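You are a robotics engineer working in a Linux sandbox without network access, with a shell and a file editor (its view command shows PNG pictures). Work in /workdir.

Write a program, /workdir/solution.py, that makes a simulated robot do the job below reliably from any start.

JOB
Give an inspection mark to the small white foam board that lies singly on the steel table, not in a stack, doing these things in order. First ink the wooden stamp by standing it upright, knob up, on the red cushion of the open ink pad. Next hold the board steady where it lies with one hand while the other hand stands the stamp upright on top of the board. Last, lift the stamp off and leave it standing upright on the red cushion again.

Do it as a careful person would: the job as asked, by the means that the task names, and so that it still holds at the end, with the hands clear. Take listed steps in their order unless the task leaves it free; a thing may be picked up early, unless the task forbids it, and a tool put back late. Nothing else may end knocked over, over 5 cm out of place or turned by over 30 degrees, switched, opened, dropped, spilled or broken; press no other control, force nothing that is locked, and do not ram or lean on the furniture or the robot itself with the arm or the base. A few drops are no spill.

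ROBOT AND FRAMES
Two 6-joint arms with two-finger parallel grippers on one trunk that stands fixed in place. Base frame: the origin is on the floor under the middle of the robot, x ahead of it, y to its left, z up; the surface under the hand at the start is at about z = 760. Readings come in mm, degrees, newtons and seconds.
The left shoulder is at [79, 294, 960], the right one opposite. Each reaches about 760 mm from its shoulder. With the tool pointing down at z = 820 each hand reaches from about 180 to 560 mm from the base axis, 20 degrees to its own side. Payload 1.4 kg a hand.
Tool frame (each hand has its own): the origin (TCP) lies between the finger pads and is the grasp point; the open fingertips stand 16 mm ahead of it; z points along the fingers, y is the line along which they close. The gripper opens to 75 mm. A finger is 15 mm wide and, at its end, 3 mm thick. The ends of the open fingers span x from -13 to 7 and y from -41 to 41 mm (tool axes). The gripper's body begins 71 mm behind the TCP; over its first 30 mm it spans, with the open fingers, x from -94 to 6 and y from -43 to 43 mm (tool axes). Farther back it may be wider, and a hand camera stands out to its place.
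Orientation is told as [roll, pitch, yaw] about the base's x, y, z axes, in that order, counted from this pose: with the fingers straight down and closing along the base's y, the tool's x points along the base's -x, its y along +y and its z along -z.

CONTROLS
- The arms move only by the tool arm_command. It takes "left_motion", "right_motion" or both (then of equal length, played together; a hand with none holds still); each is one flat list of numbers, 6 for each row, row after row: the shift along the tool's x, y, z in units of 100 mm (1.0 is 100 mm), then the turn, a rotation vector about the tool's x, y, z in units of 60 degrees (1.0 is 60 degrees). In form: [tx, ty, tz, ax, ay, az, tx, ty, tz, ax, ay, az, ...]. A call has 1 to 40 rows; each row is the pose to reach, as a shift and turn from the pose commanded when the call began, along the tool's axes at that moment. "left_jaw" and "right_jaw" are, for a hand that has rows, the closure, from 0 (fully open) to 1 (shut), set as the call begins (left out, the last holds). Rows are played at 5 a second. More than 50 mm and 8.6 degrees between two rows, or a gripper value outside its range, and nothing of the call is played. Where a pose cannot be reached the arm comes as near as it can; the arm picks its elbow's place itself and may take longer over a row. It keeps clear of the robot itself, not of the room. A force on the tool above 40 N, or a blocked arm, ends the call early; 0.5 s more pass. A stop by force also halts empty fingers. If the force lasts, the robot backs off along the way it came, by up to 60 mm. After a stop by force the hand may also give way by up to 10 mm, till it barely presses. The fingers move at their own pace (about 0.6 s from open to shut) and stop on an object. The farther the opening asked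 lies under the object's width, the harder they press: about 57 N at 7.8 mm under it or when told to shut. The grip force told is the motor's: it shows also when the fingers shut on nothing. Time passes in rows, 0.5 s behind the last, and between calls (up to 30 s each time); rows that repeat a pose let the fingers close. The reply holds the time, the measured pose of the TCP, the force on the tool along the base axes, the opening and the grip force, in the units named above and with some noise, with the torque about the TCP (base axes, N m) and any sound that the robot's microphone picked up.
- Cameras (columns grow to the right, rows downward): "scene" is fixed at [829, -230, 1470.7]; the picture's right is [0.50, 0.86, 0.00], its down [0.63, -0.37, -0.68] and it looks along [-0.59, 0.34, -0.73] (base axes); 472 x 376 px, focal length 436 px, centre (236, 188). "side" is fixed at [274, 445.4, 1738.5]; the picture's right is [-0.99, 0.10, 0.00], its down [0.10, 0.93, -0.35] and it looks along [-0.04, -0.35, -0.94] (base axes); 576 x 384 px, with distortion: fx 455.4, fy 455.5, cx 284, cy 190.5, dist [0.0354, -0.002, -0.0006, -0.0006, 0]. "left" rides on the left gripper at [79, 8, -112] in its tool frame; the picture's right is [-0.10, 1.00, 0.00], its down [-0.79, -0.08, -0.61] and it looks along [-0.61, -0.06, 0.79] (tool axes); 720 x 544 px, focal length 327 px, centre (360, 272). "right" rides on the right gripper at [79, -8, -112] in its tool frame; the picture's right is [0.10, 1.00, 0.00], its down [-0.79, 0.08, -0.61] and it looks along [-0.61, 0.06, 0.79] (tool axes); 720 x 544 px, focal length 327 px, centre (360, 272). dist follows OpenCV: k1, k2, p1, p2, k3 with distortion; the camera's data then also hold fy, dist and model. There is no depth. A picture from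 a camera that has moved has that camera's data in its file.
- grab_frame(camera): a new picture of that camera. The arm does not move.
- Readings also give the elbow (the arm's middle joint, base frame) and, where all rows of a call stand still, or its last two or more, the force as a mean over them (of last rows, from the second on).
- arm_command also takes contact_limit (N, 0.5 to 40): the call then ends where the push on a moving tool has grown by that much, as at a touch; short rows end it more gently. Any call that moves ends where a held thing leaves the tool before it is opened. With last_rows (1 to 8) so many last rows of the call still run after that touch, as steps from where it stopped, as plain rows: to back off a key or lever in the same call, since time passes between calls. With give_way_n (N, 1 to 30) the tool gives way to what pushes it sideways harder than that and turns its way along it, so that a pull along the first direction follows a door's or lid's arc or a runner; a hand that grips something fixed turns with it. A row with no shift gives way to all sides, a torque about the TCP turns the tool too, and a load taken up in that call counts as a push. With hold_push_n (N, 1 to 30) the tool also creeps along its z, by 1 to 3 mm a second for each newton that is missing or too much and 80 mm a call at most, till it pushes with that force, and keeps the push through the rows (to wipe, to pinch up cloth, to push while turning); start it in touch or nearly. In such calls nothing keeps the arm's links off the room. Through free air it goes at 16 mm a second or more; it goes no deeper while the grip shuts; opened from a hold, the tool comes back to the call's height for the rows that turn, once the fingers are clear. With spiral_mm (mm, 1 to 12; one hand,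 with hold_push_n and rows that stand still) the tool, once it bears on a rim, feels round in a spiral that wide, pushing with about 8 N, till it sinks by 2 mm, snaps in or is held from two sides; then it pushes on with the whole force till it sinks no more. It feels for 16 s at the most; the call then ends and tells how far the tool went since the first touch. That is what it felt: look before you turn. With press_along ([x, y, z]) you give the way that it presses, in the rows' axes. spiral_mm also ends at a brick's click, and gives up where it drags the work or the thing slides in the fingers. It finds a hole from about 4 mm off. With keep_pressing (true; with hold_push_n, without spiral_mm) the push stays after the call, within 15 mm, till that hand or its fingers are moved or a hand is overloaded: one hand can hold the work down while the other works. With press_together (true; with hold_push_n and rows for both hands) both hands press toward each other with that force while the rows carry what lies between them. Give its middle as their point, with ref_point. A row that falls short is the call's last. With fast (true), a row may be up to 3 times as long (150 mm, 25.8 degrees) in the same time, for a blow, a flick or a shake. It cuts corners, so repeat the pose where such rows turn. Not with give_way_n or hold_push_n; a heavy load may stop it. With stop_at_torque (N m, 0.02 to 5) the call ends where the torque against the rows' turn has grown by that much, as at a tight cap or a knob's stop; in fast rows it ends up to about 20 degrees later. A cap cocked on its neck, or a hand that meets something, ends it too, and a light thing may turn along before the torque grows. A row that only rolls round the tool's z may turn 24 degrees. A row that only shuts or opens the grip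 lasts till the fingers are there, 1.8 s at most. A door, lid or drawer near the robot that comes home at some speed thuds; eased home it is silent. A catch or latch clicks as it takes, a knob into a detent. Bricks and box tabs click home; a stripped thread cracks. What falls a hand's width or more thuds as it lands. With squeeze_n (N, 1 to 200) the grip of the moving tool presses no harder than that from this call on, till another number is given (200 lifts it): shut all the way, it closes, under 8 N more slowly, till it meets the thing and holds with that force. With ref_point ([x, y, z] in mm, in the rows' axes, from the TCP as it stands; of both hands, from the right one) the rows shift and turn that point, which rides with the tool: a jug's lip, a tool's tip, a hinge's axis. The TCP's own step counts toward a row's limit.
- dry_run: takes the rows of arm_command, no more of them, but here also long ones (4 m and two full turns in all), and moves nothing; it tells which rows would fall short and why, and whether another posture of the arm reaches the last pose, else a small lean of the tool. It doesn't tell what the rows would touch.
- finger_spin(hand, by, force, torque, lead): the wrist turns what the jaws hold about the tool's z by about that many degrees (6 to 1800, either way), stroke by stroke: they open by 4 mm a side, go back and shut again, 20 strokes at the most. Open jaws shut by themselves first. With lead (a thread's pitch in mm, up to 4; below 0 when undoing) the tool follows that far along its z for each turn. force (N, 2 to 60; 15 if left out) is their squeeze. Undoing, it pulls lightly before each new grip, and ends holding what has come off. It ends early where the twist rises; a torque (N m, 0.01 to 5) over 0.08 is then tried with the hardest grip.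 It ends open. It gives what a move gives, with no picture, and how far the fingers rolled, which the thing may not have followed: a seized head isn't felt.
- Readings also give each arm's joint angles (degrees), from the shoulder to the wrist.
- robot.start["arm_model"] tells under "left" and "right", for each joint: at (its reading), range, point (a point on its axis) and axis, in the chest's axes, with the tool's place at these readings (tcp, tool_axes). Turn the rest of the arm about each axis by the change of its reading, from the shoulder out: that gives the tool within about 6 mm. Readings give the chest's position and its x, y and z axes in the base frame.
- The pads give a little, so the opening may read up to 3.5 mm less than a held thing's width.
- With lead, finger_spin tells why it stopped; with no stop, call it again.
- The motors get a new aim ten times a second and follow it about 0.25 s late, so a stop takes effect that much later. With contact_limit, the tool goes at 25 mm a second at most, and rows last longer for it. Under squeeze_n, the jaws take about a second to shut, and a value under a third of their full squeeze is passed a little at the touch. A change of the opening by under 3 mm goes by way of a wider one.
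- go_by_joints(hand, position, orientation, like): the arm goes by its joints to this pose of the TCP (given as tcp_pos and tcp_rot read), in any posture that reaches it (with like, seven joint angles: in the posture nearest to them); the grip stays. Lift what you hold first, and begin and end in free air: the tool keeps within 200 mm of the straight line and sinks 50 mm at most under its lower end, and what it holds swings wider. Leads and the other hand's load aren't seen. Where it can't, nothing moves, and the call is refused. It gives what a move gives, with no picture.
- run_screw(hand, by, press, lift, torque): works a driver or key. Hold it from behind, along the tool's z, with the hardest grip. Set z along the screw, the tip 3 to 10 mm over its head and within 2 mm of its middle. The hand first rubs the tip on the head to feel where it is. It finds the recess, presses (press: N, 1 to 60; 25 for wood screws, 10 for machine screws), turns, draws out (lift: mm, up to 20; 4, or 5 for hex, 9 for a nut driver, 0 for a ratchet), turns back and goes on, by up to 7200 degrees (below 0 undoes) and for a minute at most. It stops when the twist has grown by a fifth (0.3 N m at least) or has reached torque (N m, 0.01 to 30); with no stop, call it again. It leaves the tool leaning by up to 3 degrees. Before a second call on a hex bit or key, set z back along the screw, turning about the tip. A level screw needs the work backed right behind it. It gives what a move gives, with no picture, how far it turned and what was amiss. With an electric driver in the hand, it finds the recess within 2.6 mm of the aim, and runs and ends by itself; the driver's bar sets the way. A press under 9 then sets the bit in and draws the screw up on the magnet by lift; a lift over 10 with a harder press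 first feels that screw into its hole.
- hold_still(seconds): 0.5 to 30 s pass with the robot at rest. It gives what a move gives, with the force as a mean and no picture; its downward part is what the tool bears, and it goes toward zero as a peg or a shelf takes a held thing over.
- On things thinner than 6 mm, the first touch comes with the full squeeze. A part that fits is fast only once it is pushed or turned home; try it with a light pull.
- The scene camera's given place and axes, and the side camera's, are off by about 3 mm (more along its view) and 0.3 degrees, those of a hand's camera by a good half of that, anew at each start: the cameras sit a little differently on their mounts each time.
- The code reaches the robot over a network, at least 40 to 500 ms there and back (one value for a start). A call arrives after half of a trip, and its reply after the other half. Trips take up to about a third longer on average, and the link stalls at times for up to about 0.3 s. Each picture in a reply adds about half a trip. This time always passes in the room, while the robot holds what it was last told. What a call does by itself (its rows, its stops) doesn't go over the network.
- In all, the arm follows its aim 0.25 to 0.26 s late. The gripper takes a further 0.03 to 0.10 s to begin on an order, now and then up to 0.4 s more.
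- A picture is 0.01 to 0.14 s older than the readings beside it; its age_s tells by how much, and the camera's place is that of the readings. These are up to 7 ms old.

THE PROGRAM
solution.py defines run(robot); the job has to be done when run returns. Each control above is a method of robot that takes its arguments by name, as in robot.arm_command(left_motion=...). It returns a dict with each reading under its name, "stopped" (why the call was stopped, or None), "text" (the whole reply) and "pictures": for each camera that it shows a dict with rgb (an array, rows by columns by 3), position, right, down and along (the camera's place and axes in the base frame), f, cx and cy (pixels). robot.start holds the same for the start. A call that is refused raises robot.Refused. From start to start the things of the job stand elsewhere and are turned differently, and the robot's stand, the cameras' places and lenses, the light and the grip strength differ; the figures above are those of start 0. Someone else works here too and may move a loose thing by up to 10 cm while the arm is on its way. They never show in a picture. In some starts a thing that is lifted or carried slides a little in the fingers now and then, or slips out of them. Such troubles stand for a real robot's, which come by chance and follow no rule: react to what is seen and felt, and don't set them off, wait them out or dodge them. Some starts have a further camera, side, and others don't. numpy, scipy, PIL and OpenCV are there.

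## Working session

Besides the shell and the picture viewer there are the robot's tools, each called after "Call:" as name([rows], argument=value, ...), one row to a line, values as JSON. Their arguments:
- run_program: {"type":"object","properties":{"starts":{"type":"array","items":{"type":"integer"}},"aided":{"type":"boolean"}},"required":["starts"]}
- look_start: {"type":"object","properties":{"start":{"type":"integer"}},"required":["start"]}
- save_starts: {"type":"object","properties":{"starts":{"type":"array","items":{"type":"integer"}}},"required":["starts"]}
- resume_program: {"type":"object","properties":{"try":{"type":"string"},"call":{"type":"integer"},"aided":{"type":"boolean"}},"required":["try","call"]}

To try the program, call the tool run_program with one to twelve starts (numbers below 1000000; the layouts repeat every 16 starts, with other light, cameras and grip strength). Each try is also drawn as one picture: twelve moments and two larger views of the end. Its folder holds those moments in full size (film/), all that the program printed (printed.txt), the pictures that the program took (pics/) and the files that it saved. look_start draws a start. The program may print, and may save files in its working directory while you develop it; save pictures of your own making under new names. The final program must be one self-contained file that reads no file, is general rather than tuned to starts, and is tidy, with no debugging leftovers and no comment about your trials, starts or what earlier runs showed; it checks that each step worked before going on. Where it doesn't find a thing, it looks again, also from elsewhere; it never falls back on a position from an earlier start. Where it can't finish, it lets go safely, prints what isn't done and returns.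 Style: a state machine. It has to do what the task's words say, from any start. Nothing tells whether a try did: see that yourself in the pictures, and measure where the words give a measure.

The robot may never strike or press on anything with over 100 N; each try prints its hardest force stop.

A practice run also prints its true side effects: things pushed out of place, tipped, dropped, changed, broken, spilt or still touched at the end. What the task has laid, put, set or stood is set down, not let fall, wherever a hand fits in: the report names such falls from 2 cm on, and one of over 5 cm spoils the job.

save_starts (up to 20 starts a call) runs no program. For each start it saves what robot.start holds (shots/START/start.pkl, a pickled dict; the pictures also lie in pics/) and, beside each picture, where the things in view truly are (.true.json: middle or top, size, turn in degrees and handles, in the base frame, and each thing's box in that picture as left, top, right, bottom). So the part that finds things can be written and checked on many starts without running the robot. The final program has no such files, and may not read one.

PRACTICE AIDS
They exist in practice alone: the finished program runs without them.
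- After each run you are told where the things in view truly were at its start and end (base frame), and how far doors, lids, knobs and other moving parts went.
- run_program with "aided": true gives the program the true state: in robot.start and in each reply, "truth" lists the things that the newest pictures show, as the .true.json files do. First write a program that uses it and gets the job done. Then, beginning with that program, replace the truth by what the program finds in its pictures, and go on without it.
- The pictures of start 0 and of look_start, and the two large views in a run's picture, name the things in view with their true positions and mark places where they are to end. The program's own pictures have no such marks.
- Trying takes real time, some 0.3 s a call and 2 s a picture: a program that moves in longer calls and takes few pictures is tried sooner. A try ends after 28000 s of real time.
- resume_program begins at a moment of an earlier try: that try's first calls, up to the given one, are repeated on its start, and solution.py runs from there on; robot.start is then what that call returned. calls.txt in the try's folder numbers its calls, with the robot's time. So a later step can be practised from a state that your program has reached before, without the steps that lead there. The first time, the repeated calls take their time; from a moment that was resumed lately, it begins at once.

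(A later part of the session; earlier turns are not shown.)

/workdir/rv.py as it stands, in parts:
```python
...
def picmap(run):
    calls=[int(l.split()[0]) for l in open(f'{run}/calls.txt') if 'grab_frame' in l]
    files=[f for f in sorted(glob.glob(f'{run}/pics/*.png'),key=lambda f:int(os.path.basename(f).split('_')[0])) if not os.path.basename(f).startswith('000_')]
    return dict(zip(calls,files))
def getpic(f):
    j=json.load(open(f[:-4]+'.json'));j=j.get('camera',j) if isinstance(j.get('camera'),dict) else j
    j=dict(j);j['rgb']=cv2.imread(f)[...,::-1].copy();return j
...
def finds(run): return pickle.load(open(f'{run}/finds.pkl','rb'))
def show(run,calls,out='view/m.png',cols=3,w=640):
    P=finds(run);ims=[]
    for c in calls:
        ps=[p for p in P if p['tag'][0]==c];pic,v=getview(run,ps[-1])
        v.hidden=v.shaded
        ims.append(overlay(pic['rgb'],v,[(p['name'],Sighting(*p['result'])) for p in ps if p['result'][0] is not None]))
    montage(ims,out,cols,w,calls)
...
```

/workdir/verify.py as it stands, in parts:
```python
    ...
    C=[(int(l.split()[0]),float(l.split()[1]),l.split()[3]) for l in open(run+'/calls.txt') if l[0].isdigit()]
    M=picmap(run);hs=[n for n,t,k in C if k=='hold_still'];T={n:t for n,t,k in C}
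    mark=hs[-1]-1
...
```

View /workdir/view/v0.png

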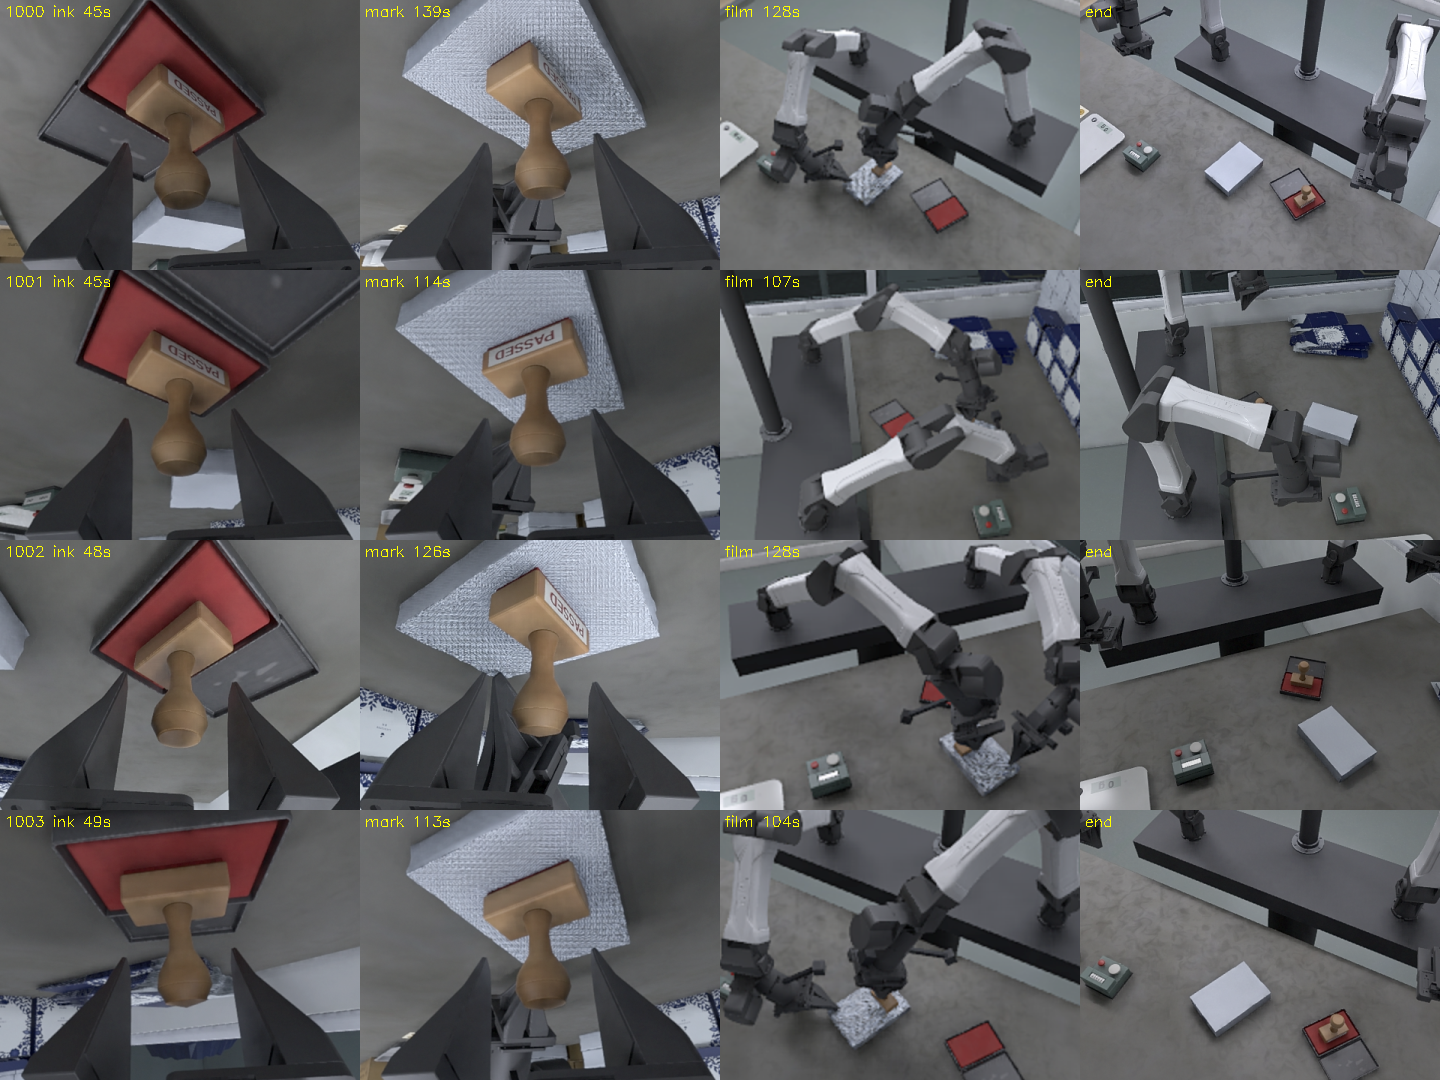

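View /workdir/view/v1.png

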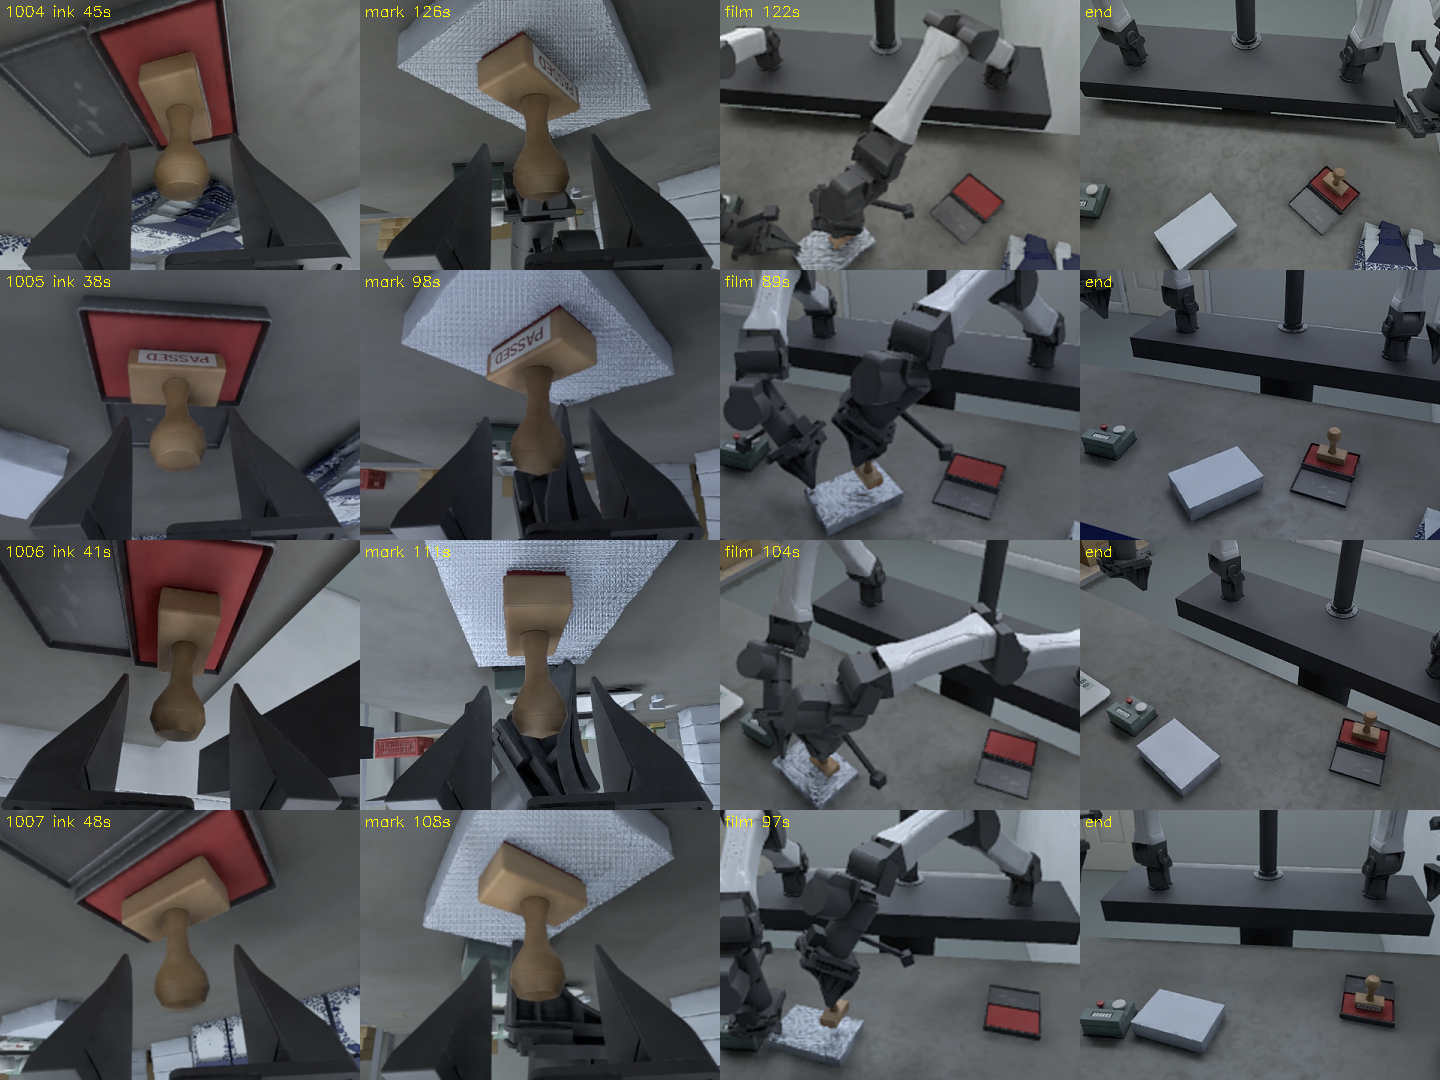

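```bash
cd /workdir && cat > t_mv.py <<'EOF'
from rv import *
import sys
rows=[]
for a in sys.argv[1:]:
    run=glob.glob(f'runs/*start{a}')[-1]
    C=[(int(l.split()[0]),float(l.split()[1]),l.split()[3]) for l in open(run+'/calls.txt') if l[0].isdigit()]
    M=picmap(run);hs=[n for n,t,k in C if k=='hold_still'];T={n:t for n,t,k in C}
    g=[n for n in sorted(M) if n<hs[0]][-4:];ims=[]
    for n in g:
        pic=getpic(M[n]);i=cv2.resize((255*(pic['rgb'][...,::-1]/255.)**0.75).astype(np.uint8),(360,272),interpolation=cv2.INTER_AREA)
        cv2.putText(i,f'{a} {T[n]:.0f}s '+M[n].split('_')[-1][:-4],(4,16),0,0.5,(0,255,255),1);ims.append(i)
    rows.append(np.hstack(ims))
cv2.imwrite('view/m.png',np.vstack(rows))
EOF
python t_mv.py 1000 1004
```

```text
(no output)
```

View /workdir/view/m.png

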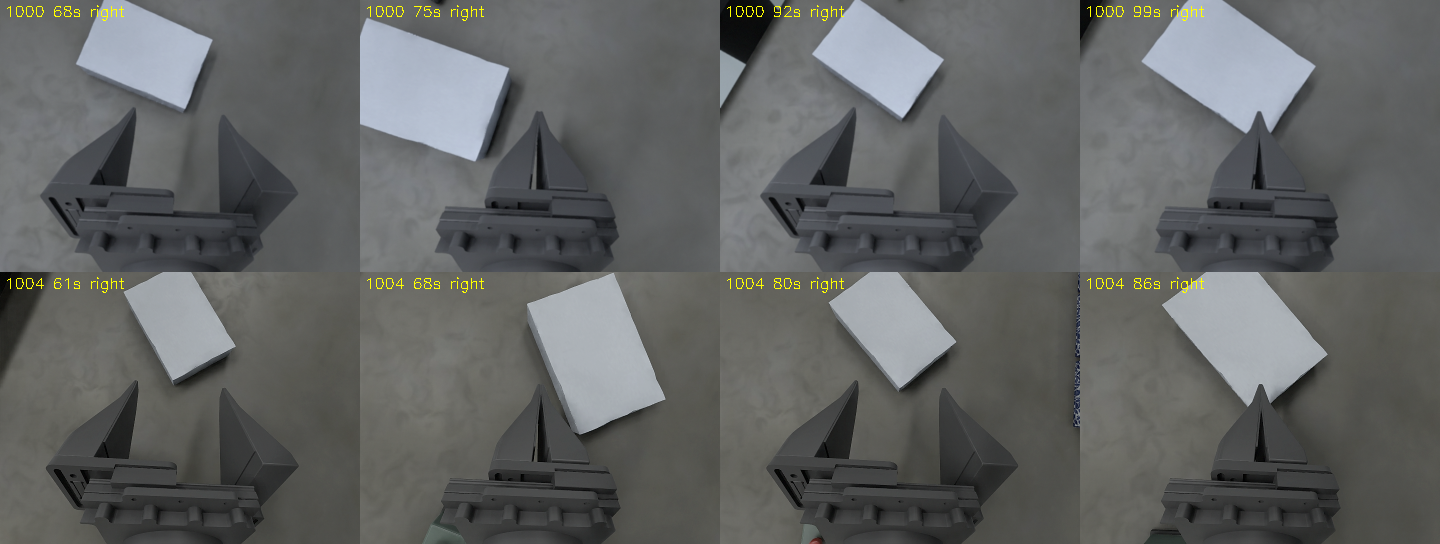

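Call:
run_program(starts=[1008,1009,1010,1011,1012,1013,1014,1015], aided=false)

```text
start 1008: the program ran to its end; ended at 164 s after 73 calls; force stops 0; side effects: none; picture: runs/033_start1008/film.png
truly, at the start (base frame, mm): inspection stamp middle [221.0, -30.0, 798.0], turned 1.0 degrees; ink pad top [307.0, 349.0, 774.0], turned -102.0 degrees; white foam block middle [443.0, -60.0, 777.0], turned 117.0 degrees; ink pad middle [342.0, 342.0, 768.0], turned -102.0 degrees; count key middle [439.0, -208.0, 797.0], slid to -0.0 (shut 0.0, open 5.0); zero key middle [439.0, -247.0, 797.0], slid to -0.0 (shut 0.0, open 5.0); tally counter middle [455.0, -225.0, 783.0], turned -90.0 degrees; second hooked bottom flap middle [493.0, 458.0, 789.0], turned to 3.7 degrees (shut 90.0, open 0.0); second hooked bottom flap middle [480.0, 456.0, 773.0], turned to 2.5 degrees (shut 90.0, open 0.0); second hooked bottom flap middle [491.0, 460.0, 786.0], turned to 3.5 degrees (shut 90.0, open 0.0); second hooked bottom flap middle [490.0, 462.0, 783.0], turned to 2.7 degrees (shut 90.0, open 0.0); second hooked bottom flap middle [509.0, 457.0, 791.0], turned to 2.5 degrees (shut 90.0, open 0.0); second hooked bottom flap middle [523.0, 453.0, 798.0], turned to 3.6 degrees (shut 90.0, open 0.0); second hooked bottom flap middle [489.0, 463.0, 779.0], turned to 2.5 degrees (shut 90.0, open 0.0); second hooked bottom flap middle [488.0, 465.0, 776.0], turned to 2.3 degrees (shut 90.0, open 0.0); second hooked bottom flap middle [520.0, 461.0, 795.0], turned to 3.2 degrees (shut 90.0, open 0.0)
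truly, at the end (base frame, mm): inspection stamp middle [305.0, 347.0, 812.0], turned 79.0 degrees; ink pad top [307.0, 349.0, 774.0], turned -102.0 degrees; white foam block middle [443.0, -60.0, 777.0], turned 117.0 degrees; ink pad middle [342.0, 342.0, 768.0], turned -102.0 degrees; check scale tare button middle [446.0, -461.0, 779.0], slid to -0.0 (shut 0.0, open 2.0); zero key middle [439.0, -247.0, 797.0], slid to -0.0 (shut 0.0, open 5.0); second hooked bottom flap middle [493.0, 458.0, 789.0], turned to 3.7 degrees (shut 90.0, open 0.0); second hooked bottom flap middle [491.0, 460.0, 786.0], turned to 3.5 degrees (shut 90.0, open 0.0); bottom tongue flap middle [489.0, 480.0, 791.0], turned to -3.5 degrees (shut 90.0, open 0.0); second hooked bottom flap middle [480.0, 456.0, 773.0], turned to 2.5 degrees (shut 90.0, open 0.0); bottom tongue flap middle [487.0, 481.0, 788.0], turned to -3.8 degrees (shut 90.0, open 0.0); second hooked bottom flap middle [490.0, 462.0, 783.0], turned to 2.7 degrees (shut 90.0, open 0.0); bottom tongue flap middle [486.0, 483.0, 785.0], turned to -3.2 degrees (shut 90.0, open 0.0); bottom tongue flap middle [478.0, 478.0, 775.0], turned to -2.6 degrees (shut 90.0, open 0.0); second hooked bottom flap middle [489.0, 463.0, 779.0], turned to 2.5 degrees (shut 90.0, open 0.0); second hooked bottom flap middle [482.0, 458.0, 770.0], turned to 2.2 degrees (shut 90.0, open 0.0)
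truly, parts that move: count key slides from 0 (shut) to 5 (open) mm: -0 at the start, -0 to -0 on the way, -0 at the end; zero key slides from 0 (shut) to 5 (open) mm: -0 at the start, -0 to -0 on the way, -0 at the end; second hooked bottom flap turns from 90 (shut) to 0 (open) degrees: 3.7 at the start, 3.7 to 3.7 on the way, 3.7 at the end; second hooked bottom flap turns from 90 (shut) to 0 (open) degrees: 2.5 at the start, 2.5 to 2.5 on the way, 2.5 at the end; second hooked bottom flap turns from 90 (shut) to 0 (open) degrees: 3.5 at the start, 3.5 to 3.5 on the way, 3.5 at the end; second hooked bottom flap turns from 90 (shut) to 0 (open) degrees: 2.7 at the start, 2.7 to 2.7 on the way, 2.7 at the end; second hooked bottom flap turns from 90 (shut) to 0 (open) degrees: 2.5 at the start, 2.5 to 2.5 on the way, 2.5 at the end; second hooked bottom flap turns from 90 (shut) to 0 (open) degrees: 3.6 at the start, 3.6 to 3.6 on the way, 3.6 at the end
The board is marked, and the stamp stands on its cushion.

start 1009: the program ran to its end; ended at 144 s after 75 calls; force stops 0; side effects: none; picture: runs/033_start1009/film.png
truly, at the start (base frame, mm): inspection stamp middle [445.0, -92.0, 798.0], turned 5.0 degrees; ink pad top [377.0, 333.0, 774.0], turned 111.0 degrees; white foam block middle [531.0, 86.0, 777.0], turned -162.0 degrees; ink pad middle [343.0, 320.0, 768.0], turned 111.0 degrees; check scale tare button middle [546.0, -461.0, 779.0], slid to -0.0 (shut 0.0, open 2.0); zero key middle [539.0, -247.0, 797.0], slid to -0.0 (shut 0.0, open 5.0); gold label sticker middle [545.0, -545.0, 760.0], turned -90.0 degrees; count key middle [539.0, -208.0, 797.0], slid to -0.0 (shut 0.0, open 5.0); gold label sticker middle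 [545.0, -585.0, 760.0], turned -90.0 degrees; tally counter middle [555.0, -225.0, 783.0], turned -90.0 degrees; second hooked bottom flap middle [580.0, 456.0, 773.0], turned to 2.5 degrees (shut 90.0, open 0.0); gold label sticker middle [585.0, -545.0, 760.0], turned -90.0 degrees; second hooked bottom flap middle [593.0, 458.0, 789.0], turned to 3.7 degrees (shut 90.0, open 0.0); second hooked bottom flap middle [591.0, 460.0, 786.0], turned to 3.5 degrees (shut 90.0, open 0.0); second hooked bottom flap middle [590.0, 462.0, 783.0], turned to 2.7 degrees (shut 90.0, open 0.0); second hooked bottom flap middle [589.0, 463.0, 779.0], turned to 2.5 degrees (shut 90.0, open 0.0)
truly, at the end (base frame, mm): inspection stamp middle [390.0, 334.0, 812.0], turned 111.0 degrees; ink pad top [389.0, 333.0, 774.0], turned 112.0 degrees; white foam block middle [530.0, 85.0, 777.0], turned -162.0 degrees; ink pad middle [355.0, 320.0, 768.0], turned 112.0 degrees; check scale tare button middle [546.0, -461.0, 779.0], slid to -0.0 (shut 0.0, open 2.0); zero key middle [539.0, -247.0, 797.0], slid to -0.0 (shut 0.0, open 5.0); count key middle [539.0, -208.0, 797.0], slid to -0.0 (shut 0.0, open 5.0); second hooked bottom flap middle [580.0, 456.0, 773.0], turned to 2.5 degrees (shut 90.0, open 0.0); bottom tongue flap middle [578.0, 478.0, 775.0], turned to -2.6 degrees (shut 90.0, open 0.0); bottom tongue flap middle [589.0, 480.0, 791.0], turned to -3.5 degrees (shut 90.0, open 0.0); bottom tongue flap middle [587.0, 481.0, 788.0], turned to -3.8 degrees (shut 90.0, open 0.0); second hooked bottom flap middle [593.0, 458.0, 789.0], turned to 3.7 degrees (shut 90.0, open 0.0); second hooked bottom flap middle [591.0, 460.0, 786.0], turned to 3.5 degrees (shut 90.0, open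 0.0); second hooked bottom flap middle [582.0, 458.0, 770.0], turned to 2.2 degrees (shut 90.0, open 0.0); bottom tongue flap middle [586.0, 483.0, 785.0], turned to -3.2 degrees (shut 90.0, open 0.0); second hooked bottom flap middle [590.0, 462.0, 783.0], turned to 2.7 degrees (shut 90.0, open 0.0)
truly, parts that move: check scale tare button slides from 0 (shut) to 2 (open) mm: -0 at the start, -0 to -0 on the way, -0 at the end; zero key slides from 0 (shut) to 5 (open) mm: -0 at the start, -0 to -0 on the way, -0 at the end; count key slides from 0 (shut) to 5 (open) mm: -0 at the start, -0 to -0 on the way, -0 at the end; second hooked bottom flap turns from 90 (shut) to 0 (open) degrees: 2.5 at the start, 2.5 to 2.5 on the way, 2.5 at the end; second hooked bottom flap turns from 90 (shut) to 0 (open) degrees: 3.7 at the start, 3.7 to 3.7 on the way, 3.7 at the end; second hooked bottom flap turns from 90 (shut) to 0 (open) degrees: 3.5 at the start, 3.5 to 3.5 on the way, 3.5 at the end; second hooked bottom flap turns from 90 (shut) to 0 (open) degrees: 2.7 at the start, 2.7 to 2.7 on the way, 2.7 at the end; second hooked bottom flap turns from 90 (shut) to 0 (open) degrees: 2.5 at the start, 2.5 to 2.5 on the way, 2.5 at the end
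The board is marked, and the stamp stands on its cushion.

start 1010: the program ran to its end; ended at 138 s after 72 calls; force stops 0; side effects: none; picture: runs/033_start1010/film.png
truly, at the start (base frame, mm): inspection stamp middle [392.0, -122.0, 798.0], turned 90.0 degrees; ink pad top [454.0, 217.0, 774.0], turned -5.0 degrees; white foam block middle [501.0, 18.0, 777.0], turned 95.0 degrees; ink pad middle [457.0, 253.0, 768.0], turned -5.0 degrees; count key middle [539.0, -208.0, 797.0], slid to -0.0 (shut 0.0, open 5.0); zero key middle [539.0, -247.0, 797.0], slid to -0.0 (shut 0.0, open 5.0); tally counter middle [555.0, -225.0, 783.0], turned -90.0 degrees; second hooked bottom flap middle [580.0, 456.0, 773.0], turned to 2.5 degrees (shut 90.0, open 0.0); second hooked bottom flap middle [593.0, 458.0, 789.0], turned to 3.7 degrees (shut 90.0, open 0.0); second hooked bottom flap middle [591.0, 460.0, 786.0], turned to 3.5 degrees (shut 90.0, open 0.0); second hooked bottom flap middle [582.0, 458.0, 770.0], turned to 2.2 degrees (shut 90.0, open 0.0); second hooked bottom flap middle [590.0, 462.0, 783.0], turned to 2.7 degrees (shut 90.0, open 0.0); second hooked bottom flap middle [589.0, 463.0, 779.0], turned to 2.5 degrees (shut 90.0, open 0.0); second hooked bottom flap middle [584.0, 460.0, 767.0], turned to 2.0 degrees (shut 90.0, open 0.0); second hooked bottom flap middle [608.0, 457.0, 791.0], turned to 2.5 degrees (shut 90.0, open 0.0); second hooked bottom flap middle [588.0, 465.0, 776.0], turned to 2.3 degrees (shut 90.0, open 0.0)
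truly, at the end (base frame, mm): inspection stamp middle [455.0, 219.0, 812.0], turned 175.0 degrees; ink pad top [458.0, 216.0, 774.0], turned -5.0 degrees; white foam block middle [501.0, 19.0, 777.0], turned 95.0 degrees; ink pad middle [461.0, 252.0, 768.0], turned -5.0 degrees; zero key middle [539.0, -247.0, 797.0], slid to -0.0 (shut 0.0, open 5.0); count key middle [539.0, -208.0, 797.0], slid to -0.0 (shut 0.0, open 5.0); second hooked bottom flap middle [580.0, 456.0, 773.0], turned to 2.5 degrees (shut 90.0, open 0.0); bottom tongue flap middle [578.0, 478.0, 775.0], turned to -2.6 degrees (shut 90.0, open 0.0); bottom tongue flap middle [589.0, 480.0, 791.0], turned to -3.5 degrees (shut 90.0, open 0.0); second hooked bottom flap middle [593.0, 458.0, 789.0], turned to 3.7 degrees (shut 90.0, open 0.0); bottom tongue flap middle [602.0, 478.0, 794.0], turned to -3.7 degrees (shut 90.0, open 0.0); gold label sticker middle [545.0, -545.0, 760.0], turned -90.0 degrees; second hooked bottom flap middle [608.0, 457.0, 791.0], turned to 2.5 degrees (shut 90.0, open 0.0); tally counter middle [555.0, -225.0, 783.0], turned -90.0 degrees; bottom tongue flap middle [615.0, 474.0, 800.0], turned to -3.5 degrees (shut 90.0, open 0.0); bottom tongue flap middle [612.0, 481.0, 797.0], turned to -3.7 degrees (shut 90.0, open 0.0)
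truly, parts that move: count key slides from 0 (shut) to 5 (open) mm: -0 at the start, -0 to -0 on the way, -0 at the end; zero key slides from 0 (shut) to 5 (open) mm: -0 at the start, -0 to -0 on the way, -0 at the end; second hooked bottom flap turns from 90 (shut) to 0 (open) degrees: 2.5 at the start, 2.5 to 2.5 on the way, 2.5 at the end; second hooked bottom flap turns from 90 (shut) to 0 (open) degrees: 3.7 at the start, 3.7 to 3.7 on the way, 3.7 at the end; second hooked bottom flap turns from 90 (shut) to 0 (open) degrees: 3.5 at the start, 3.5 to 3.5 on the way, 3.5 at the end; second hooked bottom flap turns from 90 (shut) to 0 (open) degrees: 2.2 at the start, 2.2 to 2.2 on the way, 2.2 at the end; second hooked bottom flap turns from 90 (shut) to 0 (open) degrees: 2.7 at the start, 2.7 to 2.7 on the way, 2.7 at the end; second hooked bottom flap turns from 90 (shut) to 0 (open) degrees: 2.5 at the start, 2.5 to 2.5 on the way, 2.5 at the end
The board is marked, and the stamp stands on its cushion.

start 1011: the program ran to its end; ended at 174 s after 81 calls; force stops 0; side effects: none; picture: runs/033_start1011/film.png
truly, at the start (base frame, mm): inspection stamp middle [332.0, 33.0, 798.0], turned 33.0 degrees; ink pad top [289.0, 178.0, 774.0], turned -1.0 degrees; white foam block middle [555.0, -12.0, 777.0], turned -15.0 degrees; ink pad middle [290.0, 214.0, 768.0], turned -1.0 degrees; count key middle [489.0, -208.0, 797.0], slid to -0.0 (shut 0.0, open 5.0); zero key middle [489.0, -247.0, 797.0], slid to -0.0 (shut 0.0, open 5.0); tally counter middle [505.0, -225.0, 783.0], turned -90.0 degrees; check scale tare button middle [496.0, -460.0, 779.0], slid to -0.0 (shut 0.0, open 2.0); check scale middle [585.0, -410.0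, 769.0], turned -93.0 degrees; second hooked bottom flap middle [530.0, 456.0, 773.0], turned to 2.5 degrees (shut 90.0, open 0.0); second hooked bottom flap middle [543.0, 458.0, 789.0], turned to 3.7 degrees (shut 90.0, open 0.0); second hooked bottom flap middle [541.0, 460.0, 786.0], turned to 3.5 degrees (shut 90.0, open 0.0); second hooked bottom flap middle [540.0, 462.0, 783.0], turned to 2.7 degrees (shut 90.0, open 0.0); second hooked bottom flap middle [539.0, 463.0, 779.0], turned to 2.5 degrees (shut 90.0, open 0.0); second hooked bottom flap middle [534.0, 460.0, 767.0], turned to 2.0 degrees (shut 90.0, open 0.0)
truly, at the end (base frame, mm): inspection stamp middle [291.0, 178.0, 812.0], turned -2.0 degrees; ink pad top [295.0, 175.0, 774.0], turned -1.0 degrees; white foam block middle [555.0, -11.0, 777.0], turned -14.0 degrees; check scale tare button middle [496.0, -460.0, 779.0], slid to -0.0 (shut 0.0, open 2.0); zero key middle [489.0, -247.0, 797.0], slid to -0.0 (shut 0.0, open 5.0); ink pad middle [295.0, 211.0, 768.0], turned -1.0 degrees; count key middle [489.0, -208.0, 797.0], slid to -0.0 (shut 0.0, open 5.0); second hooked bottom flap middle [530.0, 456.0, 773.0], turned to 2.5 degrees (shut 90.0, open 0.0); second hooked bottom flap middle [543.0, 458.0, 789.0], turned to 3.7 degrees (shut 90.0, open 0.0); bottom tongue flap middle [528.0, 478.0, 775.0], turned to -2.6 degrees (shut 90.0, open 0.0); tally counter middle [505.0, -225.0, 783.0], turned -90.0 degrees; gold label sticker middle [495.0, -545.0, 760.0], turned -90.0 degrees; check scale middle [585.0, -410.0, 769.0], turned -93.0 degrees; gold label sticker middle [495.0, -585.0, 760.0], turned -90.0 degrees; gold label sticker middle [535.0, -545.0, 760.0], turned -90.0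 degrees; sticker backing card middle [535.0, -565.0, 760.0], turned -90.0 degrees
truly, parts that move: count key slides from 0 (shut) to 5 (open) mm: -0 at the start, -0 to -0 on the way, -0 at the end; zero key slides from 0 (shut) to 5 (open) mm: -0 at the start, -0 to -0 on the way, -0 at the end; check scale tare button slides from 0 (shut) to 2 (open) mm: -0 at the start, -0 to -0 on the way, -0 at the end; second hooked bottom flap turns from 90 (shut) to 0 (open) degrees: 2.5 at the start, 2.5 to 2.5 on the way, 2.5 at the end; second hooked bottom flap turns from 90 (shut) to 0 (open) degrees: 3.7 at the start, 3.7 to 3.7 on the way, 3.7 at the end; second hooked bottom flap turns from 90 (shut) to 0 (open) degrees: 3.5 at the start, 3.5 to 3.5 on the way, 3.5 at the end; second hooked bottom flap turns from 90 (shut) to 0 (open) degrees: 2.7 at the start, 2.7 to 2.7 on the way, 2.7 at the end; second hooked bottom flap turns from 90 (shut) to 0 (open) degrees: 2.5 at the start, 2.5 to 2.5 on the way, 2.5 at the end
The board is marked, and the stamp stands on its cushion.

start 1012: the program ran to its end; ended at 142 s after 80 calls; force stops 0; side effects: none; picture: runs/033_start1012/film.png
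truly, at the start (base frame, mm): inspection stamp middle [399.0, -188.0, 798.0], turned -61.0 degrees; ink pad top [406.0, 181.0, 774.0], turned 99.0 degrees; white foam block middle [601.0, 16.0, 777.0], turned 56.0 degrees; ink pad middle [370.0, 175.0, 768.0], turned 99.0 degrees; count key middle [489.0, -258.0, 797.0], slid to -0.0 (shut 0.0, open 5.0); zero key middle [489.0, -297.0, 797.0], slid to -0.0 (shut 0.0, open 5.0); tally counter middle [505.0, -275.0, 783.0], turned -90.0 degrees; second hooked bottom flap middle [530.0, 406.0, 773.0], turned to 2.5 degrees (shut 90.0, open 0.0); second hooked bottom flap middle [543.0, 408.0, 789.0], turned to 3.7 degrees (shut 90.0, open 0.0); second hooked bottom flap middle [541.0, 410.0, 786.0], turned to 3.5 degrees (shut 90.0, open 0.0); second hooked bottom flap middle [532.0, 408.0, 770.0], turned to 2.2 degrees (shut 90.0, open 0.0); second hooked bottom flap middle [540.0, 412.0, 783.0], turned to 2.7 degrees (shut 90.0, open 0.0); second hooked bottom flap middle [539.0, 413.0, 779.0], turned to 2.5 degrees (shut 90.0, open 0.0); second hooked bottom flap middle [534.0, 410.0, 767.0], turned to 2.0 degrees (shut 90.0, open 0.0); second hooked bottom flap middle [538.0, 415.0, 776.0], turned to 2.3 degrees (shut 90.0, open 0.0); second hooked bottom flap middle [559.0, 407.0, 791.0], turned to 2.5 degrees (shut 90.0, open 0.0)
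truly, at the end (base frame, mm): inspection stamp middle [413.0, 180.0, 812.0], turned -80.0 degrees; ink pad top [413.0, 180.0, 774.0], turned 100.0 degrees; white foam block middle [601.0, 14.0, 777.0], turned 56.0 degrees; zero key middle [489.0, -297.0, 797.0], slid to -0.0 (shut 0.0, open 5.0); count key middle [489.0, -258.0, 797.0], slid to -0.0 (shut 0.0, open 5.0); bottom tongue flap middle [539.0, 430.0, 791.0], turned to -3.5 degrees (shut 90.0, open 0.0); bottom tongue flap middle [537.0, 431.0, 788.0], turned to -3.8 degrees (shut 90.0, open 0.0); bottom tongue flap middle [528.0, 428.0, 775.0], turned to -2.6 degrees (shut 90.0, open 0.0); check scale tare button middle [496.0, -511.0, 779.0], slid to -0.0 (shut 0.0, open 2.0); second hooked bottom flap middle [530.0, 406.0, 773.0], turned to 2.5 degrees (shut 90.0, open 0.0); second hooked bottom flap middle [543.0, 408.0, 789.0], turned to 3.7 degrees (shut 90.0, open 0.0); bottom tongue flap middle [552.0, 428.0, 794.0], turned to -3.7 degrees (shut 90.0, open 0.0); tally counter middle [505.0, -275.0, 783.0], turned -90.0 degrees; ink pad middle [377.0, 174.0, 768.0], turned 100.0 degrees; second hooked bottom flap middle [559.0, 407.0, 791.0], turned to 2.5 degrees (shut 90.0, open 0.0); bottom tongue flap middle [565.0, 424.0, 800.0], turned to -3.5 degrees (shut 90.0, open 0.0)
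truly, parts that move: count key slides from 0 (shut) to 5 (open) mm: -0 at the start, -0 to -0 on the way, -0 at the end; zero key slides from 0 (shut) to 5 (open) mm: -0 at the start, -0 to -0 on the way, -0 at the end; second hooked bottom flap turns from 90 (shut) to 0 (open) degrees: 2.5 at the start, 2.5 to 2.5 on the way, 2.5 at the end; second hooked bottom flap turns from 90 (shut) to 0 (open) degrees: 3.7 at the start, 3.7 to 3.7 on the way, 3.7 at the end; second hooked bottom flap turns from 90 (shut) to 0 (open) degrees: 3.5 at the start, 3.5 to 3.5 on the way, 3.5 at the end; second hooked bottom flap turns from 90 (shut) to 0 (open) degrees: 2.2 at the start, 2.2 to 2.2 on the way, 2.2 at the end; second hooked bottom flap turns from 90 (shut) to 0 (open) degrees: 2.7 at the start, 2.7 to 2.7 on the way, 2.7 at the end; second hooked bottom flap turns from 90 (shut) to 0 (open) degrees: 2.5 at the start, 2.5 to 2.5 on the way, 2.5 at the end
The board is marked, and the stamp stands on its cushion.

start 1013: the program ran to its end; ended at 154 s after 76 calls; force stops 0; side effects: none; picture: runs/033_start1013/film.png
truly, at the start (base frame, mm): inspection stamp middle [327.0, -67.0, 798.0], turned 104.0 degrees; ink pad top [283.0, 274.0, 774.0], turned -100.0 degrees; white foam block middle [475.0, -54.0, 777.0], turned 41.0 degrees; count key middle [439.0, -258.0, 797.0], slid to -0.0 (shut 0.0, open 5.0); ink pad middle [319.0, 268.0, 768.0], turned -100.0 degrees; zero key middle [439.0, -297.0, 797.0], slid to -0.0 (shut 0.0, open 5.0); tally counter middle [455.0, -275.0, 783.0], turned -90.0 degrees; second hooked bottom flap middle [493.0, 408.0, 789.0], turned to 3.7 degrees (shut 90.0, open 0.0); second hooked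 bottom flap middle [480.0, 406.0, 773.0], turned to 2.5 degrees (shut 90.0, open 0.0); second hooked bottom flap middle [491.0, 410.0, 786.0], turned to 3.5 degrees (shut 90.0, open 0.0); second hooked bottom flap middle [490.0, 412.0, 783.0], turned to 2.7 degrees (shut 90.0, open 0.0); second hooked bottom flap middle [509.0, 407.0, 791.0], turned to 2.5 degrees (shut 90.0, open 0.0); second hooked bottom flap middle [482.0, 408.0, 770.0], turned to 2.2 degrees (shut 90.0, open 0.0); second hooked bottom flap middle [489.0, 413.0, 779.0], turned to 2.5 degrees (shut 90.0, open 0.0); second hooked bottom flap middle [523.0, 403.0, 798.0], turned to 3.6 degrees (shut 90.0, open 0.0); second hooked bottom flap middle [488.0, 415.0, 776.0], turned to 2.3 degrees (shut 90.0, open 0.0)
truly, at the end (base frame, mm): inspection stamp middle [281.0, 272.0, 812.0], turned 80.0 degrees; ink pad top [284.0, 273.0, 774.0], turned -100.0 degrees; white foam block middle [477.0, -52.0, 777.0], turned 41.0 degrees; ink pad middle [320.0, 267.0, 768.0], turned -100.0 degrees; zero key middle [439.0, -297.0, 797.0], slid to -0.0 (shut 0.0, open 5.0); bottom tongue flap middle [489.0, 430.0, 791.0], turned to -3.5 degrees (shut 90.0, open 0.0); count key middle [439.0, -258.0, 797.0], slid to -0.0 (shut 0.0, open 5.0); second hooked bottom flap middle [493.0, 408.0, 789.0], turned to 3.7 degrees (shut 90.0, open 0.0); bottom tongue flap middle [478.0, 428.0, 775.0], turned to -2.6 degrees (shut 90.0, open 0.0); second hooked bottom flap middle [480.0, 406.0, 773.0], turned to 2.5 degrees (shut 90.0, open 0.0); bottom tongue flap middle [502.0, 428.0, 794.0], turned to -3.7 degrees (shut 90.0, open 0.0); check scale tare button middle [446.0, -511.0, 779.0], slid to -0.0 (shut 0.0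, open 2.0); second hooked bottom flap middle [509.0, 407.0, 791.0], turned to 2.5 degrees (shut 90.0, open 0.0); tally counter middle [455.0, -275.0, 783.0], turned -90.0 degrees; second hooked bottom flap middle [523.0, 403.0, 798.0], turned to 3.6 degrees (shut 90.0, open 0.0); check scale middle [535.0, -460.0, 769.0], turned -93.0 degrees
truly, parts that move: count key slides from 0 (shut) to 5 (open) mm: -0 at the start, -0 to -0 on the way, -0 at the end; zero key slides from 0 (shut) to 5 (open) mm: -0 at the start, -0 to -0 on the way, -0 at the end; second hooked bottom flap turns from 90 (shut) to 0 (open) degrees: 3.7 at the start, 3.7 to 3.7 on the way, 3.7 at the end; second hooked bottom flap turns from 90 (shut) to 0 (open) degrees: 2.5 at the start, 2.5 to 2.5 on the way, 2.5 at the end; second hooked bottom flap turns from 90 (shut) to 0 (open) degrees: 3.5 at the start, 3.5 to 3.5 on the way, 3.5 at the end; second hooked bottom flap turns from 90 (shut) to 0 (open) degrees: 2.7 at the start, 2.7 to 2.7 on the way, 2.7 at the end; second hooked bottom flap turns from 90 (shut) to 0 (open) degrees: 2.5 at the start, 2.5 to 2.5 on the way, 2.5 at the end; second hooked bottom flap turns from 90 (shut) to 0 (open) degrees: 2.2 at the start, 2.2 to 2.2 on the way, 2.2 at the end
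The board is marked, and the stamp stands on its cushion.

start 1014: the program ran to its end; ended at 189 s after 78 calls; force stops 0; side effects: none; picture: runs/033_start1014/film.png
truly, at the start (base frame, mm): inspection stamp middle [291.0, -136.0, 798.0], turned -89.0 degrees; ink pad top [290.0, 237.0, 774.0], turned -48.0 degrees; white foam block middle [342.0, 8.0, 777.0], turned -48.0 degrees; ink pad middle [317.0, 261.0, 768.0], turned -48.0 degrees; count key middle [439.0, -258.0, 797.0], slid to -0.0 (shut 0.0, open 5.0); zero key middle [439.0, -297.0, 797.0], slid to -0.0 (shut 0.0, open 5.0); tally counter middle [455.0, -275.0, 783.0], turned -90.0 degrees; second hooked bottom flap middle [493.0, 408.0, 789.0], turned to 3.7 degrees (shut 90.0, open 0.0); second hooked bottom flap middle [491.0, 410.0, 786.0], turned to 3.5 degrees (shut 90.0, open 0.0); second hooked bottom flap middle [480.0, 406.0, 773.0], turned to 2.5 degrees (shut 90.0, open 0.0); second hooked bottom flap middle [490.0, 412.0, 783.0], turned to 2.7 degrees (shut 90.0, open 0.0); second hooked bottom flap middle [508.0, 407.0, 791.0], turned to 2.5 degrees (shut 90.0, open 0.0); second hooked bottom flap middle [489.0, 413.0, 779.0], turned to 2.5 degrees (shut 90.0, open 0.0); second hooked bottom flap middle [523.0, 403.0, 798.0], turned to 3.6 degrees (shut 90.0, open 0.0); second hooked bottom flap middle [488.0, 415.0, 776.0], turned to 2.3 degrees (shut 90.0, open 0.0); bottom tongue flap middle [489.0, 430.0, 791.0], turned to -3.5 degrees (shut 90.0, open 0.0)
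truly, at the end (base frame, mm): inspection stamp middle [290.0, 237.0, 812.0], turned -47.0 degrees; ink pad top [290.0, 237.0, 774.0], turned -48.0 degrees; white foam block middle [341.0, 10.0, 777.0], turned -48.0 degrees; zero key middle [439.0, -297.0, 797.0], slid to -0.0 (shut 0.0, open 5.0); ink pad middle [317.0, 261.0, 768.0], turned -48.0 degrees; count key middle [439.0, -258.0, 797.0], slid to -0.0 (shut 0.0, open 5.0); check scale tare button middle [446.0, -510.0, 779.0], slid to -0.0 (shut 0.0, open 2.0); tally counter middle [455.0, -275.0, 783.0], turned -90.0 degrees; check scale middle [535.0, -460.0, 769.0], turned -93.0 degrees; gold label sticker middle [445.0, -595.0, 760.0], turned -90.0 degrees; gold label sticker middle [485.0, -595.0, 760.0], turned -90.0 degrees; gold label sticker middle [445.0, -635.0, 760.0], turned -90.0 degrees; sticker backing card middle [485.0, -615.0, 760.0], turned -90.0 degrees; gold label sticker middle [525.0, -595.0, 760.0], turned -90.0 degrees; gold label sticker middle [485.0, -635.0, 760.0], turned -90.0 degrees; gold label sticker middle [525.0, -635.0, 760.0], turned -90.0 degrees
truly, parts that move: count key slides from 0 (shut) to 5 (open) mm: -0 at the start, -0 to -0 on the way, -0 at the end; zero key slides from 0 (shut) to 5 (open) mm: -0 at the start, -0 to -0 on the way, -0 at the end; second hooked bottom flap turns from 90 (shut) to 0 (open) degrees: 3.7 at the start, 3.7 to 3.7 on the way, 3.7 at the end; second hooked bottom flap turns from 90 (shut) to 0 (open) degrees: 3.5 at the start, 3.5 to 3.5 on the way, 3.5 at the end; second hooked bottom flap turns from 90 (shut) to 0 (open) degrees: 2.5 at the start, 2.5 to 2.5 on the way, 2.5 at the end; second hooked bottom flap turns from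 90 (shut) to 0 (open) degrees: 2.7 at the start, 2.7 to 2.7 on the way, 2.7 at the end; second hooked bottom flap turns from 90 (shut) to 0 (open) degrees: 2.5 at the start, 2.5 to 2.5 on the way, 2.5 at the end; second hooked bottom flap turns from 90 (shut) to 0 (open) degrees: 2.5 at the start, 2.5 to 2.5 on the way, 2.5 at the end
The board is marked, and the stamp stands on its cushion.

start 1015: the program ran to its end; ended at 175 s after 74 calls; force stops 0; side effects: none; picture: runs/033_start1015/film.png
truly, at the start (base frame, mm): inspection stamp middle [251.0, -32.0, 798.0], turned -93.0 degrees; ink pad top [381.0, 232.0, 774.0], turned -11.0 degrees; white foam block middle [368.0, 63.0, 777.0], turned -75.0 degrees; ink pad middle [388.0, 268.0, 768.0], turned -11.0 degrees; zero key middle [439.0, -297.0, 797.0], slid to -0.0 (shut 0.0, open 5.0); count key middle [439.0, -258.0, 797.0], slid to -0.0 (shut 0.0, open 5.0); tally counter middle [455.0, -275.0, 783.0], turned -90.0 degrees; second hooked bottom flap middle [493.0, 408.0, 789.0], turned to 3.7 degrees (shut 90.0, open 0.0); second hooked bottom flap middle [480.0, 406.0, 773.0], turned to 2.5 degrees (shut 90.0, open 0.0); second hooked bottom flap middle [491.0, 410.0, 786.0], turned to 3.5 degrees (shut 90.0, open 0.0); second hooked bottom flap middle [490.0, 412.0, 783.0], turned to 2.7 degrees (shut 90.0, open 0.0); second hooked bottom flap middle [489.0, 413.0, 779.0], turned to 2.5 degrees (shut 90.0, open 0.0); second hooked bottom flap middle [509.0, 407.0, 791.0], turned to 2.5 degrees (shut 90.0, open 0.0); gold label sticker middle [445.0, -595.0, 760.0], turned -90.0 degrees; check scale middle [535.0, -460.0, 769.0], turned -93.0 degrees; second hooked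 bottom flap middle [488.0, 415.0, 776.0], turned to 2.3 degrees (shut 90.0, open 0.0)
truly, at the end (base frame, mm): inspection stamp middle [379.0, 233.0, 812.0], turned -10.0 degrees; ink pad top [381.0, 233.0, 774.0], turned -11.0 degrees; white foam block middle [370.0, 65.0, 777.0], turned -74.0 degrees; zero key middle [439.0, -297.0, 797.0], slid to -0.0 (shut 0.0, open 5.0); count key middle [439.0, -258.0, 797.0], slid to -0.0 (shut 0.0, open 5.0); ink pad middle [388.0, 268.0, 768.0], turned -11.0 degrees; bottom tongue flap middle [489.0, 430.0, 791.0], turned to -3.5 degrees (shut 90.0, open 0.0); bottom tongue flap middle [487.0, 431.0, 788.0], turned to -3.8 degrees (shut 90.0, open 0.0); second hooked bottom flap middle [493.0, 408.0, 789.0], turned to 3.7 degrees (shut 90.0, open 0.0); bottom tongue flap middle [486.0, 433.0, 785.0], turned to -3.2 degrees (shut 90.0, open 0.0); second hooked bottom flap middle [491.0, 410.0, 786.0], turned to 3.5 degrees (shut 90.0, open 0.0); bottom tongue flap middle [478.0, 428.0, 775.0], turned to -2.6 degrees (shut 90.0, open 0.0); second hooked bottom flap middle [480.0, 406.0, 773.0], turned to 2.5 degrees (shut 90.0, open 0.0); bottom tongue flap middle [485.0, 435.0, 781.0], turned to -2.5 degrees (shut 90.0, open 0.0); second hooked bottom flap middle [490.0, 412.0, 783.0], turned to 2.7 degrees (shut 90.0, open 0.0); second hooked bottom flap middle [489.0, 413.0, 779.0], turned to 2.5 degrees (shut 90.0, open 0.0)
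truly, parts that move: zero key slides from 0 (shut) to 5 (open) mm: -0 at the start, -0 to -0 on the way, -0 at the end; count key slides from 0 (shut) to 5 (open) mm: -0 at the start, -0 to -0 on the way, -0 at the end; second hooked bottom flap turns from 90 (shut) to 0 (open) degrees: 3.7 at the start, 3.7 to 3.7 on the way, 3.7 at the end; second hooked bottom flap turns from 90 (shut) to 0 (open) degrees: 2.5 at the start, 2.5 to 2.5 on the way, 2.5 at the end; second hooked bottom flap turns from 90 (shut) to 0 (open) degrees: 3.5 at the start, 3.5 to 3.5 on the way, 3.5 at the end; second hooked bottom flap turns from 90 (shut) to 0 (open) degrees: 2.7 at the start, 2.7 to 2.7 on the way, 2.7 at the end; second hooked bottom flap turns from 90 (shut) to 0 (open) degrees: 2.5 at the start, 2.5 to 2.5 on the way, 2.5 at the end; second hooked bottom flap turns from 90 (shut) to 0 (open) degrees: 2.5 at the start, 2.5 to 2.5 on the way, 2.5 at the end
The board is marked, and the stamp stands on its cushion.
```

```bash
cd /workdir && python verify.py 033 && cmp solution.py runs/033_start1008/solution.py && echo same; ls view | head -30; ls runs | tail -20
```

```text
8
same
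a.png
all.png
b.png
c.png
h2.png
h8.png
left.png
m.png
right.png
s0.png
scene.png
side.png
v0.png
v1.png
z.png
030_start48
031_start47
031_start49
031_start50
032_start1000
032_start1001
032_start1002
032_start1003
032_start1004
032_start1005
032_start1006
032_start1007
033_start1008
033_start1009
033_start1010
033_start1011
033_start1012
033_start1013
033_start1014
033_start1015
```

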